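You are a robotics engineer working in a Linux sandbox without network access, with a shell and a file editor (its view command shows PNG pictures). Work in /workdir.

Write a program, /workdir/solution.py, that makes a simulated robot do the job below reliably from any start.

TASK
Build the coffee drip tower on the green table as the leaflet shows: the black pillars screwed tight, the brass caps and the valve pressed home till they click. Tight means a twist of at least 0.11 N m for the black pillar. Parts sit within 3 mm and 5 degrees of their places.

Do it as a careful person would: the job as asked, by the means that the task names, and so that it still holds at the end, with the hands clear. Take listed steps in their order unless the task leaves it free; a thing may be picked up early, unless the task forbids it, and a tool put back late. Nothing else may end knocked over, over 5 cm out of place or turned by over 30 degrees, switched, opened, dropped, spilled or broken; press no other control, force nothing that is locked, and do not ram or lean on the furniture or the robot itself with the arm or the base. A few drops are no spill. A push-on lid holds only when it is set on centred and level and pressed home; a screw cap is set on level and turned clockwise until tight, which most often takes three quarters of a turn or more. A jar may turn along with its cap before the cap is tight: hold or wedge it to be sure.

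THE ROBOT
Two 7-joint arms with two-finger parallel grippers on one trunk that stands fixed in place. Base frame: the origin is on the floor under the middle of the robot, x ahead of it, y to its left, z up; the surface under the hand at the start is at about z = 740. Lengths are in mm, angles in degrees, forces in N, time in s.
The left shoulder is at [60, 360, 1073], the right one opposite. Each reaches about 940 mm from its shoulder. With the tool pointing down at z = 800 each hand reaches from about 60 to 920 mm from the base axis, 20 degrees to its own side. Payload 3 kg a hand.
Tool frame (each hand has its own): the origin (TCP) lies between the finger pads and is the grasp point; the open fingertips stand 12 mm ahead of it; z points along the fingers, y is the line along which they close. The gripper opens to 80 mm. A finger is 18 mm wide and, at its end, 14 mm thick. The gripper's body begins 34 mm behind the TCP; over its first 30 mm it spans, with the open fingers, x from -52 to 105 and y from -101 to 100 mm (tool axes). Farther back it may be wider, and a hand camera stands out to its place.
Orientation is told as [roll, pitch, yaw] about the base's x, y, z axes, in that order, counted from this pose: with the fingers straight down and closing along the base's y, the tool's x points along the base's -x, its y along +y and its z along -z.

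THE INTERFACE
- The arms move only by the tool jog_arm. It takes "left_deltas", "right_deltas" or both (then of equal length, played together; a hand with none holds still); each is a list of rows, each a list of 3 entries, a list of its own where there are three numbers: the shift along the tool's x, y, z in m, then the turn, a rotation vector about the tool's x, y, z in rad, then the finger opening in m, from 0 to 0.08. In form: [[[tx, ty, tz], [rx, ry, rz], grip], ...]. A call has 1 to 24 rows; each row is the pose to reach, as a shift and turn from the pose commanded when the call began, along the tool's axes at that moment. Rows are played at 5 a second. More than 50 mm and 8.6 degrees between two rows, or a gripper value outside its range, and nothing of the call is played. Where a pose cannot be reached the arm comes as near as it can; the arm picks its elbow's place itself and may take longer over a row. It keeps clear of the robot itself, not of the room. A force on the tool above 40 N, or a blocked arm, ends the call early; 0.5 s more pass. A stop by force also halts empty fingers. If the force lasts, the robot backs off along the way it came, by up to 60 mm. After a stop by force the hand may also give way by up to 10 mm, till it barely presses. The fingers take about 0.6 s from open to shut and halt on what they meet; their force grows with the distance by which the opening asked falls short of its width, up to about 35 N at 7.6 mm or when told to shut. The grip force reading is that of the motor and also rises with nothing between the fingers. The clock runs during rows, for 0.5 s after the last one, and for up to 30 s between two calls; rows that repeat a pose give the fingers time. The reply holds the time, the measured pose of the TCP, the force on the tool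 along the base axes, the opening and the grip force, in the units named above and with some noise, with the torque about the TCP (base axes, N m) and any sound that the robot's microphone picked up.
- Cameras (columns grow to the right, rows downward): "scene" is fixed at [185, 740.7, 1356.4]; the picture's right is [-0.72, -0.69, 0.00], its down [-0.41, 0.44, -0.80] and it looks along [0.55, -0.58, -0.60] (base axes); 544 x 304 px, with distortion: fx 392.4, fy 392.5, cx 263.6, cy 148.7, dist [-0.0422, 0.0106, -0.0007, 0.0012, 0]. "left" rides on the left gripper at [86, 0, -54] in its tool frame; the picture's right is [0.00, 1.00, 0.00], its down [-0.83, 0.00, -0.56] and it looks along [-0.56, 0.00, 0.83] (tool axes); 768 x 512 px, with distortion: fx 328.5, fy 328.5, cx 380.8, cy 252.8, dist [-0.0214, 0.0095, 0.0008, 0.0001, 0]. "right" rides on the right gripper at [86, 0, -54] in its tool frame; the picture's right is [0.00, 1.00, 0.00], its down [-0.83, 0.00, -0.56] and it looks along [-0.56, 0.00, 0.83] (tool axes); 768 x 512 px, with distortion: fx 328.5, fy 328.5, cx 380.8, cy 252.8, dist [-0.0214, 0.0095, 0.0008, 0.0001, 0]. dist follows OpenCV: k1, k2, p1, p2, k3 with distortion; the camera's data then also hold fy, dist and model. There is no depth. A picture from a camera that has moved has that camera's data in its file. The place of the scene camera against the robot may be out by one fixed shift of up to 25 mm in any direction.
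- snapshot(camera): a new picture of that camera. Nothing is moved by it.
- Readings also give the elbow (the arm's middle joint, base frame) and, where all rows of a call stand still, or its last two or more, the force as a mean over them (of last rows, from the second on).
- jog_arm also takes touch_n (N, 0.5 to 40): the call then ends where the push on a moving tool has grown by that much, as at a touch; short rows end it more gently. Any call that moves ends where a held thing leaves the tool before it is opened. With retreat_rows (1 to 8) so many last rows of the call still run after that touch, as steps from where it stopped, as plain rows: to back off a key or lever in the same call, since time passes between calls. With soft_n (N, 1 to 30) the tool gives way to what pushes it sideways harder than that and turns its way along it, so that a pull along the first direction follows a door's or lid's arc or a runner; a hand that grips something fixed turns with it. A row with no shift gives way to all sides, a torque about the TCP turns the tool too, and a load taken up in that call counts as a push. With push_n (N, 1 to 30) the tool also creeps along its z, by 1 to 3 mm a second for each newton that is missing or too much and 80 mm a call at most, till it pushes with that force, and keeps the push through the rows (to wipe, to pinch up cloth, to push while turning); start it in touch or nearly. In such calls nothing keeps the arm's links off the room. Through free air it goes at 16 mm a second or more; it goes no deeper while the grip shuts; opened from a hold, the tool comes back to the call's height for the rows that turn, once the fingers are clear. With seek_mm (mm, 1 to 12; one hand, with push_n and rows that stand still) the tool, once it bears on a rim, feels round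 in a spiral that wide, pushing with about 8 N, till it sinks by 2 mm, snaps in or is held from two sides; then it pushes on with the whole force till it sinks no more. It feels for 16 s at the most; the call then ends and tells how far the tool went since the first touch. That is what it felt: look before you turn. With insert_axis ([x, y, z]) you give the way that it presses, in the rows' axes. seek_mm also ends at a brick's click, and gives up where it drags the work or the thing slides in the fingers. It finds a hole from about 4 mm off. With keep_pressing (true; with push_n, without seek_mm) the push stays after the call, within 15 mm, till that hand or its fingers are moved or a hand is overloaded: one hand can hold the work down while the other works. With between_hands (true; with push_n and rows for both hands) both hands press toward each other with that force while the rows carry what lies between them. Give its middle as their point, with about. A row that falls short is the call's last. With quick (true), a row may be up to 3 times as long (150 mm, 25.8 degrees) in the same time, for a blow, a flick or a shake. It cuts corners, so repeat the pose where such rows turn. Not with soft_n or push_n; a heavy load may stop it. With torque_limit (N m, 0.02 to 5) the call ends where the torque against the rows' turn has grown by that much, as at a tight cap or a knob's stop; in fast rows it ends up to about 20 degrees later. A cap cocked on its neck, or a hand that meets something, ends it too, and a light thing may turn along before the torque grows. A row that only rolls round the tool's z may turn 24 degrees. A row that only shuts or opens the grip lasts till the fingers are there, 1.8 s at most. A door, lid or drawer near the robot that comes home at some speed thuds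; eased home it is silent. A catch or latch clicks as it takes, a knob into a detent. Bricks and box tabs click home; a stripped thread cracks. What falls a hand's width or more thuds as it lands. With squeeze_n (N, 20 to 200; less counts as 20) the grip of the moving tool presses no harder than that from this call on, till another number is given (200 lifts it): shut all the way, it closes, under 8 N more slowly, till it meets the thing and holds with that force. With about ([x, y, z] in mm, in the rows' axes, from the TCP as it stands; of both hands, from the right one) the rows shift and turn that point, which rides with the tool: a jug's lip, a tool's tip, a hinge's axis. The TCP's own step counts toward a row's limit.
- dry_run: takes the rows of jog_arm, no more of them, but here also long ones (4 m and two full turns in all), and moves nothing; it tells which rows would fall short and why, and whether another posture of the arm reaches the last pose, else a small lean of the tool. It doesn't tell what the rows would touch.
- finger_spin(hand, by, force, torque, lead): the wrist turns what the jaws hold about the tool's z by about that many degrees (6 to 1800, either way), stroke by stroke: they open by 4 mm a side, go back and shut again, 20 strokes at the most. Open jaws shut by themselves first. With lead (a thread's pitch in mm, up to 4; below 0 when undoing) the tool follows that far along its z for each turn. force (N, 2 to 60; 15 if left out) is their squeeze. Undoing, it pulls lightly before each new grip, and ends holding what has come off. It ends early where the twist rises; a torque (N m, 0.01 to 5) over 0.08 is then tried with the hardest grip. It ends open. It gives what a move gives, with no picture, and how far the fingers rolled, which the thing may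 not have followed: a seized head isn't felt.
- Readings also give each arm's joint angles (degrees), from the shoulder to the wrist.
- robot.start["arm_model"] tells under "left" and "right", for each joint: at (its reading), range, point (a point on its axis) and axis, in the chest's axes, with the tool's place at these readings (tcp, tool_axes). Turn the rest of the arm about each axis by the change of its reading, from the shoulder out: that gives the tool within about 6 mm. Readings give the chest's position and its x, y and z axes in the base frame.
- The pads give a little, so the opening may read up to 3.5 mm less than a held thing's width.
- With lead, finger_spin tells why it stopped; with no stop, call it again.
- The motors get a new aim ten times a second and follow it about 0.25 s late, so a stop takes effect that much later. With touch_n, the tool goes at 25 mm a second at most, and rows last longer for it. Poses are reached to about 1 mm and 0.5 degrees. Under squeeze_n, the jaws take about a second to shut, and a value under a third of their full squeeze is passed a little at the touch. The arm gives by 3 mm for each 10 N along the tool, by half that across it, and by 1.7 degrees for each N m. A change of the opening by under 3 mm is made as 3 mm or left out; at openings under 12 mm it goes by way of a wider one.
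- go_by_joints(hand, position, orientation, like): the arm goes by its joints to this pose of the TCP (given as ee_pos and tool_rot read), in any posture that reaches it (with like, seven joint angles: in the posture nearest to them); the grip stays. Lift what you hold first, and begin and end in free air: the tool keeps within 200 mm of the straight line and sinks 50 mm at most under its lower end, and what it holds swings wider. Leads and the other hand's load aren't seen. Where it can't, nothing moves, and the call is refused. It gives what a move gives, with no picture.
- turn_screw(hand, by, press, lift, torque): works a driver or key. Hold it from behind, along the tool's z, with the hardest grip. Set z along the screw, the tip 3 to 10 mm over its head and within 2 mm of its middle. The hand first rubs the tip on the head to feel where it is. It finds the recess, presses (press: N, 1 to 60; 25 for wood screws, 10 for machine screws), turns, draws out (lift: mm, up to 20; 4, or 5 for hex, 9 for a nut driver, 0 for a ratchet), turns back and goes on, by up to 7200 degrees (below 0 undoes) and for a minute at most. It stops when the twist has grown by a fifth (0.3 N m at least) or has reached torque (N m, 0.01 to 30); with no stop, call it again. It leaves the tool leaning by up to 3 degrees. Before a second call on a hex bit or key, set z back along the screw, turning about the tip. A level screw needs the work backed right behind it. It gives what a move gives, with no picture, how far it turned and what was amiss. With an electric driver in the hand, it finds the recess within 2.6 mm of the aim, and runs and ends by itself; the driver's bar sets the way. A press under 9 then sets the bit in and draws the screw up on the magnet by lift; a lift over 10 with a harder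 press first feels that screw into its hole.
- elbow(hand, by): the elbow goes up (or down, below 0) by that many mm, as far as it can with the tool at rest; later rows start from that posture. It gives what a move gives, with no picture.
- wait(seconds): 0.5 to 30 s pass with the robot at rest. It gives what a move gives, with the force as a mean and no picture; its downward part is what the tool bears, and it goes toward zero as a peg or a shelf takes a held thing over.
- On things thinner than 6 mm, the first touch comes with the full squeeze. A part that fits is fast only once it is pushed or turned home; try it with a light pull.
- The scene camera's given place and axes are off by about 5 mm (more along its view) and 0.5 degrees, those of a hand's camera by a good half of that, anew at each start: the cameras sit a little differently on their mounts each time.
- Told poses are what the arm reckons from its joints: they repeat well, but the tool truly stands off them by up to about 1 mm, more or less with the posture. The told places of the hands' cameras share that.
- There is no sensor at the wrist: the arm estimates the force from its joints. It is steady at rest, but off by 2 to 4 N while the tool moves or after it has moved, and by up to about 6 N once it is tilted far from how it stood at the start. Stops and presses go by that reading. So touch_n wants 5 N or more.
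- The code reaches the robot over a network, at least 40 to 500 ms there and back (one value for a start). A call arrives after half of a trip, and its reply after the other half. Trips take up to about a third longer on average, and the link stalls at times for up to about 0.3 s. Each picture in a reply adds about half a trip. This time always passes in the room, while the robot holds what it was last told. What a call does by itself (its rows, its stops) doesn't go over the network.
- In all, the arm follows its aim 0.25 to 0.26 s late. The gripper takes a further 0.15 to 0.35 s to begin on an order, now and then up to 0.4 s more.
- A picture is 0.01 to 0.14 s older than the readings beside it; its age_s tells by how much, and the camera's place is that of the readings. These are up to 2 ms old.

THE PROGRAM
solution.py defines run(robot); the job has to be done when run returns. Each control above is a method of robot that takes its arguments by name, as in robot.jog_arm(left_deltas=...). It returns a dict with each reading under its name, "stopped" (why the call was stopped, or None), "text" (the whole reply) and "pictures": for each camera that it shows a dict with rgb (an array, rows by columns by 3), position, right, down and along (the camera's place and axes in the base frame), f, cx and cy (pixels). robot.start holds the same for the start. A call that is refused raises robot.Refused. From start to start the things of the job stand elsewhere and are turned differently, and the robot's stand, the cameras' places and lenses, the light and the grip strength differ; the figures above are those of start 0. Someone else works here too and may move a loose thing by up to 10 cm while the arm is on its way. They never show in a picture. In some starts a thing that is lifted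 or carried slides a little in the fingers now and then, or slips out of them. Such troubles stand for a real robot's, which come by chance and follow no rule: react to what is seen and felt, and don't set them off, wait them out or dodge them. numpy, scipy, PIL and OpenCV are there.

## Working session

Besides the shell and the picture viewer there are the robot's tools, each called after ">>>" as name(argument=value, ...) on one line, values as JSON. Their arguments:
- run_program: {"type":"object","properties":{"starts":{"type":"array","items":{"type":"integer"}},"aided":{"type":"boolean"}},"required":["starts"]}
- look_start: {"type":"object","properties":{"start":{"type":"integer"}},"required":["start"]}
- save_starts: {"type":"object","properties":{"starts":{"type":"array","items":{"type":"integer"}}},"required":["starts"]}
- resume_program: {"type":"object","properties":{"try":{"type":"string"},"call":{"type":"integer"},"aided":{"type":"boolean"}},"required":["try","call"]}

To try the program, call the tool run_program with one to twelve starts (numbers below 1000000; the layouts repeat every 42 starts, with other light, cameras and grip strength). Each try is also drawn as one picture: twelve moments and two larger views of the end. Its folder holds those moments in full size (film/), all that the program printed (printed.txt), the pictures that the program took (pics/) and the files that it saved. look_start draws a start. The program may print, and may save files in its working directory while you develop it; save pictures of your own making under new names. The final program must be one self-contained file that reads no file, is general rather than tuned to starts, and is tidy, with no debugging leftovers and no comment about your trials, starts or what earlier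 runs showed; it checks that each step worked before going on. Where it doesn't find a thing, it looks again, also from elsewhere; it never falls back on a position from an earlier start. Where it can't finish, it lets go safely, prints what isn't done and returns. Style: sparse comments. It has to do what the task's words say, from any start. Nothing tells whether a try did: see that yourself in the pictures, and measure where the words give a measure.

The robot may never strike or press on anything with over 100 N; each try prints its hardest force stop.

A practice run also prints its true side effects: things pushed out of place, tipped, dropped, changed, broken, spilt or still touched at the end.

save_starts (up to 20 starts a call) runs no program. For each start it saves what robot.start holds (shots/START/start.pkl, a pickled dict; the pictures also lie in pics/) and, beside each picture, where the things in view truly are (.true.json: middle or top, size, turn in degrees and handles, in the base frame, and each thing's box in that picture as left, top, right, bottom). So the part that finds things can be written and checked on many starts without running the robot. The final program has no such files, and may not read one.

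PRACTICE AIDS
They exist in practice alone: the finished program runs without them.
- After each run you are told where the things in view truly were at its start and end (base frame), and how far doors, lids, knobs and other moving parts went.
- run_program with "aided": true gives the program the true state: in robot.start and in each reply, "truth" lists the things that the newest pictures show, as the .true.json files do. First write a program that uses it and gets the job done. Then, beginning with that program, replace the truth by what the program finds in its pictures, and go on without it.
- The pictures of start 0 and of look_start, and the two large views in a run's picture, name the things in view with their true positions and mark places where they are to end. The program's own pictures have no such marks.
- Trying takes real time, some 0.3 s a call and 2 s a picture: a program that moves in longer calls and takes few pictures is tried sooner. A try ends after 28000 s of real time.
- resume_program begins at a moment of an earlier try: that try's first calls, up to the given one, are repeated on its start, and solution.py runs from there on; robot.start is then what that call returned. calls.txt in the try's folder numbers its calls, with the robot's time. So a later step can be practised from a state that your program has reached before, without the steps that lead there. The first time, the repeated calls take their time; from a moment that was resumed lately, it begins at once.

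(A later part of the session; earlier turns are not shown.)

```bash
cd /workdir && cat src/10_head* src/20_vision* src/25_parts*
```

```text
"""Builds the coffee drip tower. Lengths are in mm and angles in degrees, base frame, unless said otherwise."""
import collections
import contextlib
import copy
import itertools
import math

import cv2
import numpy as np
from scipy.spatial import cKDTree
from scipy.spatial.transform import Rotation

HANDS = ("left", "right")
SIDE = {"left": 1, "right": -1}
TABLE = 740.0
X, Y, Z = np.eye(3)
DOWN = np.diag([-1.0, 1.0, -1.0])
LENS = np.array([86.2, 0.0, -54.1])
GAZE = np.array([-0.562, 0.0, 0.827])
MOUNT = np.array([Y, np.cross(GAZE, Y), GAZE]).T


class Trouble(Exception):
    """A step did not work."""


def unit(v):
    v = np.asarray(v, float)
    return v / np.maximum(np.linalg.norm(v, axis=-1, keepdims=True), 1e-9)


def dist(a, b):
    return float(np.linalg.norm(np.asarray(a, float) - b))


def turn(vector):
    return Rotation.from_rotvec(vector, degrees=True).as_matrix()


def turn_of(matrix):
    return Rotation.from_matrix(matrix).as_rotvec(degrees=True)


def heading(angle):
    return np.array([math.cos(math.radians(angle)), math.sin(math.radians(angle)), 0.0])


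def bearing(v):
    return math.degrees(math.atan2(v[1], v[0]))


def wrap(angle, period=360.0):
    return (angle + period / 2) % period - period / 2


def angle_between(a, b):
    return math.degrees(math.acos(float(np.clip(unit(a) @ unit(b), -1, 1))))


def tool(yaw, lean=0.0):
    """Fingers down, camera looking toward yaw; a lean swings the fingertips that way."""
    return turn(Z * yaw) @ turn(Y * -lean) @ DOWN


class Pose:
    def __init__(self, p, R=None):
        self.p = np.array(p, float)
        self.R = np.eye(3) if R is None else np.array(R, float)

    def __matmul__(self, other):
        return Pose(self.p + self.R @ other.p, self.R @ other.R)

    def __call__(self, points):
        return np.asarray(points, float) @ self.R.T + self.p

    def inv(self):
        return Pose(-self.R.T @ self.p, self.R.T)

    def shifted(self, by):
        return Pose(self.p + by, self.R)

    @property
    def axis(self):
        return self.R[:, 2]

    @property
    def yaw(self):
        return bearing(self.R[:, 0])


def upright(p, yaw=0.0):
    return Pose(p, turn(Z * yaw))


def alike(pose, period):
    return [pose @ upright([0, 0, 0], a) for a in range(0, 360, period or 15)]


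def twist(a, b):
    return math.degrees(math.acos(min(max((np.sum(a.R * b.R) - 1) / 2, -1), 1)))


# ---------------------------------------------------------------- pictures

class View:
    """A hand camera's picture; fix is the camera's true pose in the frame of its told pose."""

    def __init__(self, picture, gap, fix):
        self.rgb = np.ascontiguousarray(picture["rgb"], np.uint8)
        u, _, vt = np.linalg.svd(np.array([picture[k] for k in ("right", "down", "along")], float).T)
        self.told = Pose(picture["position"], u @ vt)
        self.K = np.array([[picture["f"], 0, picture["cx"]], [0, picture.get("fy", picture["f"]), picture["cy"]], [0, 0, 1]])
        self.lens = np.array(picture.get("dist", np.zeros(5)), float)
        self.tool = self.told @ Pose(LENS, MOUNT).inv()
        self.gap = gap
        self.correct(fix)
        self._clear = self._tensor = self._colours = None

    def correct(self, fix):
        self.cam = self.told @ fix

    def forget_fingers(self):
        self._clear = None

    def shrunk(self, by):
        """The same view with fewer pixels, in which edges are found from farther off."""
        small = copy.copy(self)
        size = (self.rgb.shape[1] // by, self.rgb.shape[0] // by)
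        small.rgb = cv2.resize(self.rgb[:size[1] * by, :size[0] * by], size, interpolation=cv2.INTER_AREA)
        small.K = np.array([[1, 0, (1 - by) / 2], [0, 1, (1 - by) / 2], [0, 0, by]]) @ self.K / by
        small._clear = np.pad(self.clear[by::by, by::by][:size[1] - 2, :size[0] - 2], 1)
        small._tensor = small._colours = None
        return small

    def project(self, points):
        q = (np.asarray(points, float) - self.cam.p) @ self.cam.R
        depth = np.maximum(q[..., 2], 1.0)
        x, y = np.clip(q[..., 0] / depth, -3, 3), np.clip(q[..., 1] / depth, -3, 3)
        k1, k2, p1, p2, k3 = self.lens
        r = x * x + y * y
        radial = 1 + r * (k1 + r * (k2 + r * k3))
        u = self.K[0, 0] * (x * radial + 2 * p1 * x * y + p2 * (r + 2 * x * x)) + self.K[0, 2]
        v = self.K[1, 1] * (y * radial + p1 * (r + 2 * y * y) + 2 * p2 * x * y) + self.K[1, 2]
        return np.where(q[..., 2:] > 1, np.stack([u, v], -1), -1e3)

    def rays(self, pixels):
        flat = cv2.undistortPoints(np.asarray(pixels, float).reshape(-1, 1, 2), self.K, self.lens)[:, 0]
        return unit(np.c_[flat, np.ones(len(flat))]) @ self.cam.R.T

    def on_plane(self, pixels, z):
        rays = self.rays(pixels)
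        return self.cam.p + rays * ((z - self.cam.p[2]) / np.minimum(rays[:, 2:], -1e-3))

    @property
    def clear(self):
        """1 where the hand's own fingers do not hide the scene."""
        if self._clear is None:
            mask = np.ones(self.rgb.shape[:2], np.uint8)
            for side in (-1, 1):
                for near, far in zip(FINGER, FINGER[1:]):
                    corners = [(x * w, side * (self.gap / 2 + y), z) for z, w, *ys in (near, far) for y in ys for x in (-1, 1)]
                    cv2.fillConvexPoly(mask, cv2.convexHull(self.project(self.tool(corners)).astype(np.int32)), 0)
            mask[int(self.project(self.tool([17, 0, -34]))[1]):] = 0
            self._clear = cv2.erode(mask, np.ones((9, 9), np.uint8), borderValue=0)
        return self._clear

    def pick(self, image, pixels):
        h, w = image.shape[:2]
        cols, rows = np.rint(pixels[..., 0]).astype(int), np.rint(pixels[..., 1]).astype(int)
        return image[np.clip(rows, 0, h - 1), np.clip(cols, 0, w - 1)]

    def sees(self, pixels):
        return self.pick(self.clear, pixels) > 0

    def colour(self, pixels):
        """Logarithms of red over green, blue over green and brightness, each as against the table's."""
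        if self._colours is None:
            r, g, b = cv2.split(np.log(cv2.GaussianBlur(self.rgb.astype(np.float32), (0, 0), 0.9) + 8))
            image = np.dstack([r - g, b - g, (r + g + b) / 3])
            green = image[(r - g < -0.04) & (b - g < -0.03) & (self.clear > 0)]
            self._colours = image - (np.median(green, 0) if len(green) > 3000 else (-0.16, -0.18, 5.0))
        return self.pick(self._colours, pixels)

    def edge(self, pixels, normals):
        """Strength, 0 to 1, of colour edges that run across these normals; pixels is (n, m, 2), normals (n, 2)."""
        if self._tensor is None:
            image = np.log(cv2.GaussianBlur(self.rgb.astype(np.float32), (0, 0), 0.8) + 30)
            grey = image.mean(2, keepdims=True)
            image = np.concatenate([grey, 1.2 * (image - grey)], 2)
            gx, gy = (cv2.Scharr(image, -1, a, 1 - a) / 32 for a in (1, 0))
            self._tensor = np.dstack([(gx * gx).sum(2), (gx * gy).sum(2), (gy * gy).sum(2)])
        maps = pixels.astype(np.float32)
        t = cv2.remap(self._tensor, maps[..., 0], maps[..., 1], cv2.INTER_CUBIC)
        nx, ny = normals[:, :1], normals[:, 1:]
        across = np.maximum(t[..., 0] * nx * nx + 2 * t[..., 1] * nx * ny + t[..., 2] * ny * ny, 0)
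        along = np.maximum(t[..., 0] + t[..., 2] - across, 0)
        strength = np.maximum(np.sqrt(across) - 0.8 * np.sqrt(along), 0)
        return strength / (strength + 0.025)


# z, half width, and inner and outer face beyond the half gap
FINGER = ((12.5, 9, 0, 14), (-5, 9.5, 0, 14), (-6, 9.5, 7, 15), (-22, 10.5, 12, 26), (-35, 11, 10, 26))


# ---------------------------------------------------------------- outlines of the parts

class Outline:
    """Sharp edges, plus the flanks of round pieces, whose outline depends on the eye."""

    def __init__(self):
        self.points, self.tangents, self.facing, self.averted = (np.zeros((0, 3)) for _ in range(4))
        self.flanks = np.zeros((0, 5))
        self.domes = []

    @property
    def middle(self):
        return max([self.points[:, 2].max()] + [centre[2] + r for r, centre in self.domes]) / 2

    def _add(self, points, tangents, facing, averted=0.0):
        """The points show where the face with normal facing is in view and the one with normal averted is not."""
        self.points = np.vstack([self.points, points])
        self.tangents = np.vstack([self.tangents, np.broadcast_to(tangents, points.shape)])
        self.facing = np.vstack([self.facing, np.broadcast_to(facing, points.shape)])
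        self.averted = np.vstack([self.averted, np.broadcast_to(averted, points.shape)])
        return self

    def circle(self, r, z, side=0, up=0, at=(0, 0), arc=(0, 360), far=False):
        """side and up give the normal of the face that has to be in view: outward (or inward, below 0) and along z."""
        count = max(4, int(math.radians(arc[1] - arc[0]) * r ** 0.6 * 1.3))
        a = np.radians(arc[0] + (np.arange(count) + 0.5) / count * (arc[1] - arc[0]))
        out = np.stack([np.cos(a), np.sin(a), 0 * a], 1)
        return self._add(out * r + [*at, z], np.cross(Z, out), out * side + Z * up, out * far)

    def rim(self, r, z, up):
        """The edge between an outer wall and a face that looks up (1) or down (-1)."""
        return self.circle(r, z, side=1).circle(r, z, up=up, far=True)

    def line(self, a, b, facing=0.0, step=4, averted=0.0):
        count = max(2, int(dist(a, b) / step))
        return self._add(np.linspace(a, b, 2 * count + 1)[1::2], unit(np.subtract(b, a)), facing, averted)

    def crease(self, a, b, face, other):
        """An edge between two faces that counts only as a part of the silhouette."""
        return self.line(a, b, face, averted=other).line(a, b, other, averted=face)

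    def dome(self, r, z):
        self.domes.append((r, Z * z))
        return self

    def flank(self, r, z0, z1, r1=None, at=(0, 0), step=3):
        r1 = r if r1 is None else r1
        share = np.linspace(0, 1, 2 * max(2, int((z1 - z0) / step)) + 1)[1::2]
        rows = [(*at, z0 + (z1 - z0) * s, r + (r1 - r) * s, (r1 - r) / (z1 - z0)) for s in share]
        self.flanks = np.vstack([self.flanks, rows])
        return self

    def join(self, other, pose):
        self._add(pose(other.points), *(v @ pose.R.T for v in (other.tangents, other.facing, other.averted)))
        self.domes += [(r, pose(centre)) for r, centre in other.domes]
        self.flanks = np.vstack([self.flanks, np.c_[pose(other.flanks[:, :3]), other.flanks[:, 3:]]])
        return self

    def seen_from(self, eye):
        sight = unit(eye - self.points)
        shown = ((np.sum(self.facing * sight, 1) > 0.02) | ~self.facing.any(1)) & (np.sum(self.averted * sight, 1) <= 0.02)
        points, tangents = [self.points[shown]], [self.tangents[shown]]
        for r, centre in self.domes:
            to_eye = unit(eye - centre)
            across = unit(np.cross(to_eye, Z + 1e-6 * X))
            a = np.linspace(0, 2 * math.pi, 36, endpoint=False)[:, None]
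            out = np.cos(a) * across + np.sin(a) * np.cross(to_eye, across)
            out = out[out[:, 2] > 0]
            points.append(centre + r * out)
            tangents.append(np.cross(to_eye, out))
        to_eye = eye - self.flanks[:, :3]
        reach = (self.flanks[:, 3] + self.flanks[:, 4] * to_eye[:, 2]) / np.maximum(np.hypot(*to_eye[:, :2].T), 1e-6)
        flanks, to_eye, reach = (a[abs(reach) < 0.95] for a in (self.flanks, to_eye, reach))
        for side in (-1, 1):
            a = np.arctan2(to_eye[:, 1], to_eye[:, 0]) + side * np.arccos(reach)
            out = np.stack([np.cos(a), np.sin(a), 0 * a], 1)
            points.append(flanks[:, :3] + out * flanks[:, 3:4])
            tangents.append(unit(Z + out * flanks[:, 4:]))
        return np.vstack(points), np.vstack(tangents)


class Screen:
    """Tells which points lie behind things, given as pairs of a kind and its pose, or before one of the kind sought."""

    def __init__(self, things, sought=None):
        self.things = [(kind.solids, pose.inv(), -9 * (kind is sought)) for kind, pose in things]

    def __call__(self, eye, points):
        hidden = np.zeros(len(points), bool)
        for solids, back, beyond in self.things:
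            start = back(points)[:, None]
            run = back(eye) - start
            flat = start[..., :2] - solids[:, :2]
            a, b = (run[..., :2] ** 2).sum(-1) + 1e-9, (flat * run[..., :2]).sum(-1)
            root = np.sqrt(np.maximum(b * b - a * ((flat ** 2).sum(-1) - (solids[:, 2] - 0.9) ** 2), 0))
            rise = np.where(abs(run[..., 2]) < 1e-6, 1e-6, run[..., 2])
            low, high = (solids[:, 3] + 0.5 - start[..., 2]) / rise, (solids[:, 4] - 0.7 - start[..., 2]) / rise
            enter = np.maximum(np.maximum((-b - root) / a, np.minimum(low, high)), beyond)
            leave = np.minimum(np.minimum((-b + root) / a, np.maximum(low, high)), 1)
            hidden |= (leave > enter).any(1)
        return hidden


def trace(view, outline, pose, hidden=None):
    """The outline's points in view: in the part's frame, as pixels, and the outline's normals there."""
    points, tangents = outline.seen_from(pose.inv()(view.cam.p))
    pixels = view.project(pose(points))
    run = view.project(pose(points + 0.5 * tangents)) - pixels
    keep = view.sees(pixels) & (np.linalg.norm(run, axis=1) > 0.03)
    if hidden is not None:
        keep &= ~hidden(view.cam.p, pose(points))
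    return points[keep], pixels[keep], unit(run[keep][:, ::-1] * [1, -1])


def match(views, outline, pose, shifts=np.zeros((1, 3)), hidden=None):
    """Mean edge strength along the outline, for each shift of the part."""
    total, count = np.zeros(len(shifts)), 0
    for view in views:
        points, _, normals = trace(view, outline, pose, hidden)
        if len(points):
            pixels = view.project(pose(points)[:, None] + shifts)
            total += (view.edge(pixels, normals) * view.sees(pixels)).sum(0)
            count += len(points)
    return total / max(count, 16)


def edge_targets(view, outline, pose, width, hidden=None):
    """For each outline point, the nearest strong edge along its normal, and a weight."""
    points, pixels, normals = trace(view, outline, pose, hidden)
    if not len(points):
        return points, normals, np.zeros(0), np.zeros(0)
    steps = np.arange(-width - 0.5, width + 0.51, 0.25)
    strength = view.edge(pixels[:, None] + normals[:, None] * steps[:, None], normals)
    inner = strength[:, 1:-1]
    peaks = inner * ((inner >= strength[:, :-2]) & (inner > strength[:, 2:])) * np.exp(-0.5 * (steps[1:-1] / (1.2 * width)) ** 2)
    best = peaks.argmax(1) + 1
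    near = np.clip(best[:, None] + np.arange(-3, 4), 0, len(steps) - 1)
    raw = np.take_along_axis(strength / (1.0001 - strength), near, 1)
    raw = np.maximum(raw - 0.7 * raw[:, 3:4], 0) + 1e-9
    offset = (raw * steps[near]).sum(1) / raw.sum(1)
    weight = np.clip((peaks.max(1) - 0.15) / 0.4, 0, 1)
    return points, normals, np.sum(pixels * normals, 1) + offset, weight


def settle(misfit, x, weight, spread, scale):
    """Robust least squares with a weak pull of each unknown toward zero."""
    x, pull = np.array(x, float), np.diag(1 / np.asarray(spread, float) ** 2)
    for _ in range(4):
        r = misfit(x)
        J = np.stack([(misfit(x + 0.01 * e) - r) / 0.01 for e in np.eye(len(x))], 1)
        w = weight / (1 + (r / scale) ** 2)
        x = x - np.linalg.solve(J.T @ (J * w[:, None]) + pull, J.T @ (w * r) + pull @ x)
    return x


def refine(views, outline, placed, spread, hidden=None, widths=(3, 2, 1.5, 1.5)):
    """Fits the pose placed(x), from x = 0, to the edges in the views."""
    x = np.zeros(len(spread))
    for width in widths:
        data = [(view, *edge_targets(view, outline, placed(x), width, hidden)) for view in views]

        def misfit(y):
            pose = placed(y)
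            return np.concatenate([np.sum(v.project(pose(p)) * n, 1) - goal for v, p, n, goal, _ in data])

        x = settle(misfit, x, np.concatenate([d[4] for d in data]), spread, 0.35 * width)
    return placed(x)


def grid(reach, step, a=X, b=Y):
    ticks = np.arange(-int(reach / step), int(reach / step) + 1) * step
    return (ticks[:, None, None] * a + ticks[None, :, None] * b).reshape(-1, 3)


def swivelled(pose, pivot, yaw):
    return upright(pivot, yaw) @ pose.shifted(-pivot)


def locate(views, outline, guess, reach, yaws=(0,), step=1.0, hidden=None):
    """Finds a part that rests like guess within reach of it; gives its pose and how well it matches."""
    shifts, middle = grid(reach, step), guess(Z * outline.middle)
    scores = np.array([match(views, outline, swivelled(guess, middle, yaw), shifts, hidden) for yaw in yaws])
    i, j = np.unravel_index(scores.argmax(), scores.shape)
    pose = refine(views, outline, lambda x: swivelled(guess, middle, yaws[i] + x[2]).shifted(shifts[j] + [x[0], x[1], 0]),
                  (5, 5, 10 if len(yaws) > 1 else 1e-3), hidden)
    return pose, float(match(views, outline, pose, hidden=hidden)[0])


def ring_outline():
    lobe = Outline().circle(4.6, 10, at=(58, 0)).circle(13.2, 10, at=(58, 0), arc=(-80, 80)).circle(40.8, 10, arc=(26, 94))
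    for side in (-1, 1):
        lobe.line([39, side * 16.2, 10], [58, side * 13.4, 10])
    ring = Outline().circle(23.5, 10)
    for k in range(3):
        ring.join(lobe, upright([0, 0, 0], 120 * k))
    return ring


def base_outline():
    base = Outline().circle(77.5, 21.4, side=-1).circle(34.6, 28.2).circle(38.1, 28.2)
    for x, y in POSTS:
        base.flank(3, 24, 33, at=(x, y)).circle(3, 34, side=-1, at=(x, y))
    return base


def pin_outline(top):
    return Outline().flank(3.8, 101, top - 3, step=1.5).circle(3.2, top - 0.8, side=-1).circle(3.8, 100, side=1)


def round_pillar(r, top):
    return pin_outline(top).flank(r, 1, 99).rim(r, 0, -1).rim(r, 100, 1)


def black_outline():
    pillar = pin_outline(124)
    for k in range(6):
        a, b, face = heading(60 * k - 30) * 10.9, heading(60 * k + 30) * 10.9, heading(60 * k)
        pillar.line(a + Z * 100, b + Z * 100, -face, 2).line(a, b, face, 2)
        pillar.crease(a, a + Z * 100, heading(60 * k - 60), face)
    return pillar


def cap_outline():
    return Outline().flank(8, 0.5, 12.5, step=1).dome(8, 12.3).rim(8, 0, -1).circle(4.2, 0, up=-1)


class Kind:
    """solids are (x, y, radius, from z, to z); the fingers close on width with their tips at height tip.
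    They come with an opening that is wider by slack, and go with one that is wider by leave.
    plain is an outline that fits however the part is turned about its axis."""

    def __init__(self, name, outline, solids, width=0, tip=0, period=0, slack=16, leave=8, plain=None):
        self.name, self.outline, self.width, self.tip, self.period = name, outline, width, tip, period
        self.slack, self.leave, self.plain = slack, leave, plain or outline
        self.solids = np.array([s if len(s) == 5 else (0, 0, *s) for s in solids], float)
        self.radius = float((np.hypot(*self.solids[:, :2].T) + self.solids[:, 2]).max())
        self.height = float(self.solids[:, 4].max())
        self.skin = np.vstack([cylinder_skin(*s) for s in self.solids])


def cylinder_skin(x, y, r, z0, z1):
    levels = [(r, z) for z in np.linspace(z0, z1, 2 + int((z1 - z0) / 14))] + [(s, z1) for s in np.arange(r - 12, 0, -12)]
    return np.array([heading(a) * s + [x, y, z] for s, z in levels for a in np.linspace(0, 360, 6 + int(s * 0.6), endpoint=False)])


POSTS = np.array([heading(120 * k)[:2] * 58 for k in range(3)])
BASE = Kind("base", base_outline(), [(78, 0, 21.4), (38, 21, 23)] + [(x, y, 3, 23, 34) for x, y in POSTS], period=120)
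BLACK = Kind("black pillar", black_outline(), [(10.2, 0, 100), (3.8, 100, 124)], 19, 85, 60, plain=round_pillar(10.2, 124))
BEECH = Kind("beech pillar", round_pillar(10.4, 119), [(10.4, 0, 100), (3.8, 100, 119)], 21, 84)
RING = Kind("walnut ring", ring_outline(),
            [(40.8, 0, 10)] + [(x * s, y * s, r, 0, 10) for x, y in POSTS for s, r in ((1, 13.2), (0.75, 15))], 19.3, 1.5, 120,
            plain=Outline().circle(23.5, 10).circle(40.8, 10))
CARAFE = Kind("carafe", Outline().rim(23.8, 68.2, 1).circle(21, 68.2, up=1).circle(24, 48.2, side=1).circle(24, 61.8, side=1)
              .flank(32.3, 3, 13).flank(32.3, 16, 44, 25).rim(31.7, 3, -1).flank(24, 49, 66),
              [(32, 0, 16), (28, 16, 32), (24, 32, 68)], 48, 57)
GLASS = Kind("grounds glass", Outline().circle(27.9, 68.2).circle(24.9, 68.2).circle(27.9, 56, side=1).circle(27.9, 66, side=1)
             .circle(27.9, 56, side=-1).flank(27.9, 23, 66).circle(22, 0, up=-1).circle(27.9, 12, up=-1),
             [(22, 0, 12), (28, 12, 68)], 56, 52)
TANK = Kind("drip tank", Outline().circle(27.9, 78.1).circle(25, 78.1).flank(27.9, 23, 76).circle(27.9, 34, side=1)
            .circle(27.9, 64, side=1).circle(22, 0, up=-1).circle(27.9, 12, up=-1), [(22, 0, 12), (28, 12, 78)], 56, 62)
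FILTER = Kind("stem filter", Outline().circle(17.6, 3.2, side=-1).circle(17.6, 0, side=1).flank(6.2, 40, 51, step=1.5)
              .circle(6.1, 52, side=-1).circle(6.2, 39, side=1).flank(1.9, 12, 36), [(18, 0, 3), (2, 3, 39), (6.2, 39, 53)], 12.4, 46, leave=3)
SPREADER = Kind("drip spreader", Outline().rim(28, 16.5, 1).circle(25.7, 16.5, up=1).flank(28, 7, 15).rim(28, 6.9, -1)
                .circle(24, 0, up=-1), [(23, 0, 7), (28, 7, 16.5)], 56, 8.5)
COVER = Kind("tank cover", Outline().circle(27.7, 16.7, up=1, far=True).circle(7.2, 17.2, up=1).flank(27.9, 8, 15).rim(27.8, 7.2, -1)
             .circle(24, 0, up=-1).circle(7.2, 0, up=-1), [(23, 0, 7), (28, 7, 17)], 56, 8.5)
VALVE = Kind("drip valve", Outline().flank(5.8, 93, 111, step=1.5).circle(5.8, 92, side=1).circle(4.3, 114.4, side=-1)
             .flank(2.1, 20, 90).circle(9, 14), [(7, 0, 10), (9, 10, 14), (2.1, 14, 92), (5.8, 92, 115)], 11.6, 96)
CAP = Kind("brass cap", cap_outline(), [(8, 0, 15), (5.5, 15, 20)], 16, 5, slack=10)
RODS = (BLACK, BEECH, VALVE)


RACK_MIDDLE, RACK_SIZE = np.array([2.0, -22.0]), np.array([184.0, 204.0])


def rack_outline():
    """The rack's top, about the middle one of the black pillars."""
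    corners = [np.append(RACK_MIDDLE + RACK_SIZE / 2 * signs, 12) for signs in ((1, 1), (-1, 1), (-1, -1), (1, -1))]
    rack = Outline()
    for a, b in zip(corners, corners[1:] + corners[:1]):
        rack.line(a, b, np.cross(Z, unit(b - a)))
    return rack


def rack_skin():
    top = [(*(RACK_MIDDLE + RACK_SIZE * share), 12) for share in itertools.product(np.linspace(-0.45, 0.45, 13), repeat=2)]
    pins = [(x, y, z) for x in (-65, 0, 70) for y in (-55, 0, 55) for z in (19, 26)]
    return np.vstack([rack_outline().points, top, pins, cylinder_skin(-35, -105, 12, 12, 26)])


def tilted(middle, axis, kind):
    """The pose of a part with its middle there and its y level."""
    R = turn(Z * bearing(axis)) @ turn(Y * angle_between(axis, Z))
    return Pose(middle - R[:, 2] * kind.outline.middle, R)


def on_side(kind):
    """How the part lies on a level top, with its middle over the origin."""
    tilt, height = {CAP: (101, 8), VALVE: (92, 7.5), CARAFE: (98.5, 29), FILTER: (103, 12.3)}.get(kind, (90, kind.radius))
    return tilted(Z * height, turn(Y * tilt) @ Z, kind)


class Part:
    def __init__(self, kind, pose, floor=TABLE):
        self.kind, self.pose, self.floor = kind, pose, floor
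        self.ease = None

    @property
    def tilt(self):
        return angle_between(self.pose.axis, Z)

    @property
    def lying(self):
        return self.tilt > (8 if self.kind in RODS else 45)

    @property
    def upturned(self):
        return self.tilt > 140

    @property
    def skin(self):
        return self.pose(self.kind.skin)

    @property
    def outline(self):
        return self.kind.plain if self.lying else self.kind.outline

    @property
    def middle(self):
        return self.pose(Z * self.kind.outline.middle)

    @property
    def at_origin(self):
        """Its pose if it were set down over the origin, much as it rests now."""
        return on_side(self.kind) if self.lying or self.kind is VALVE else upright(np.zeros(3))
```

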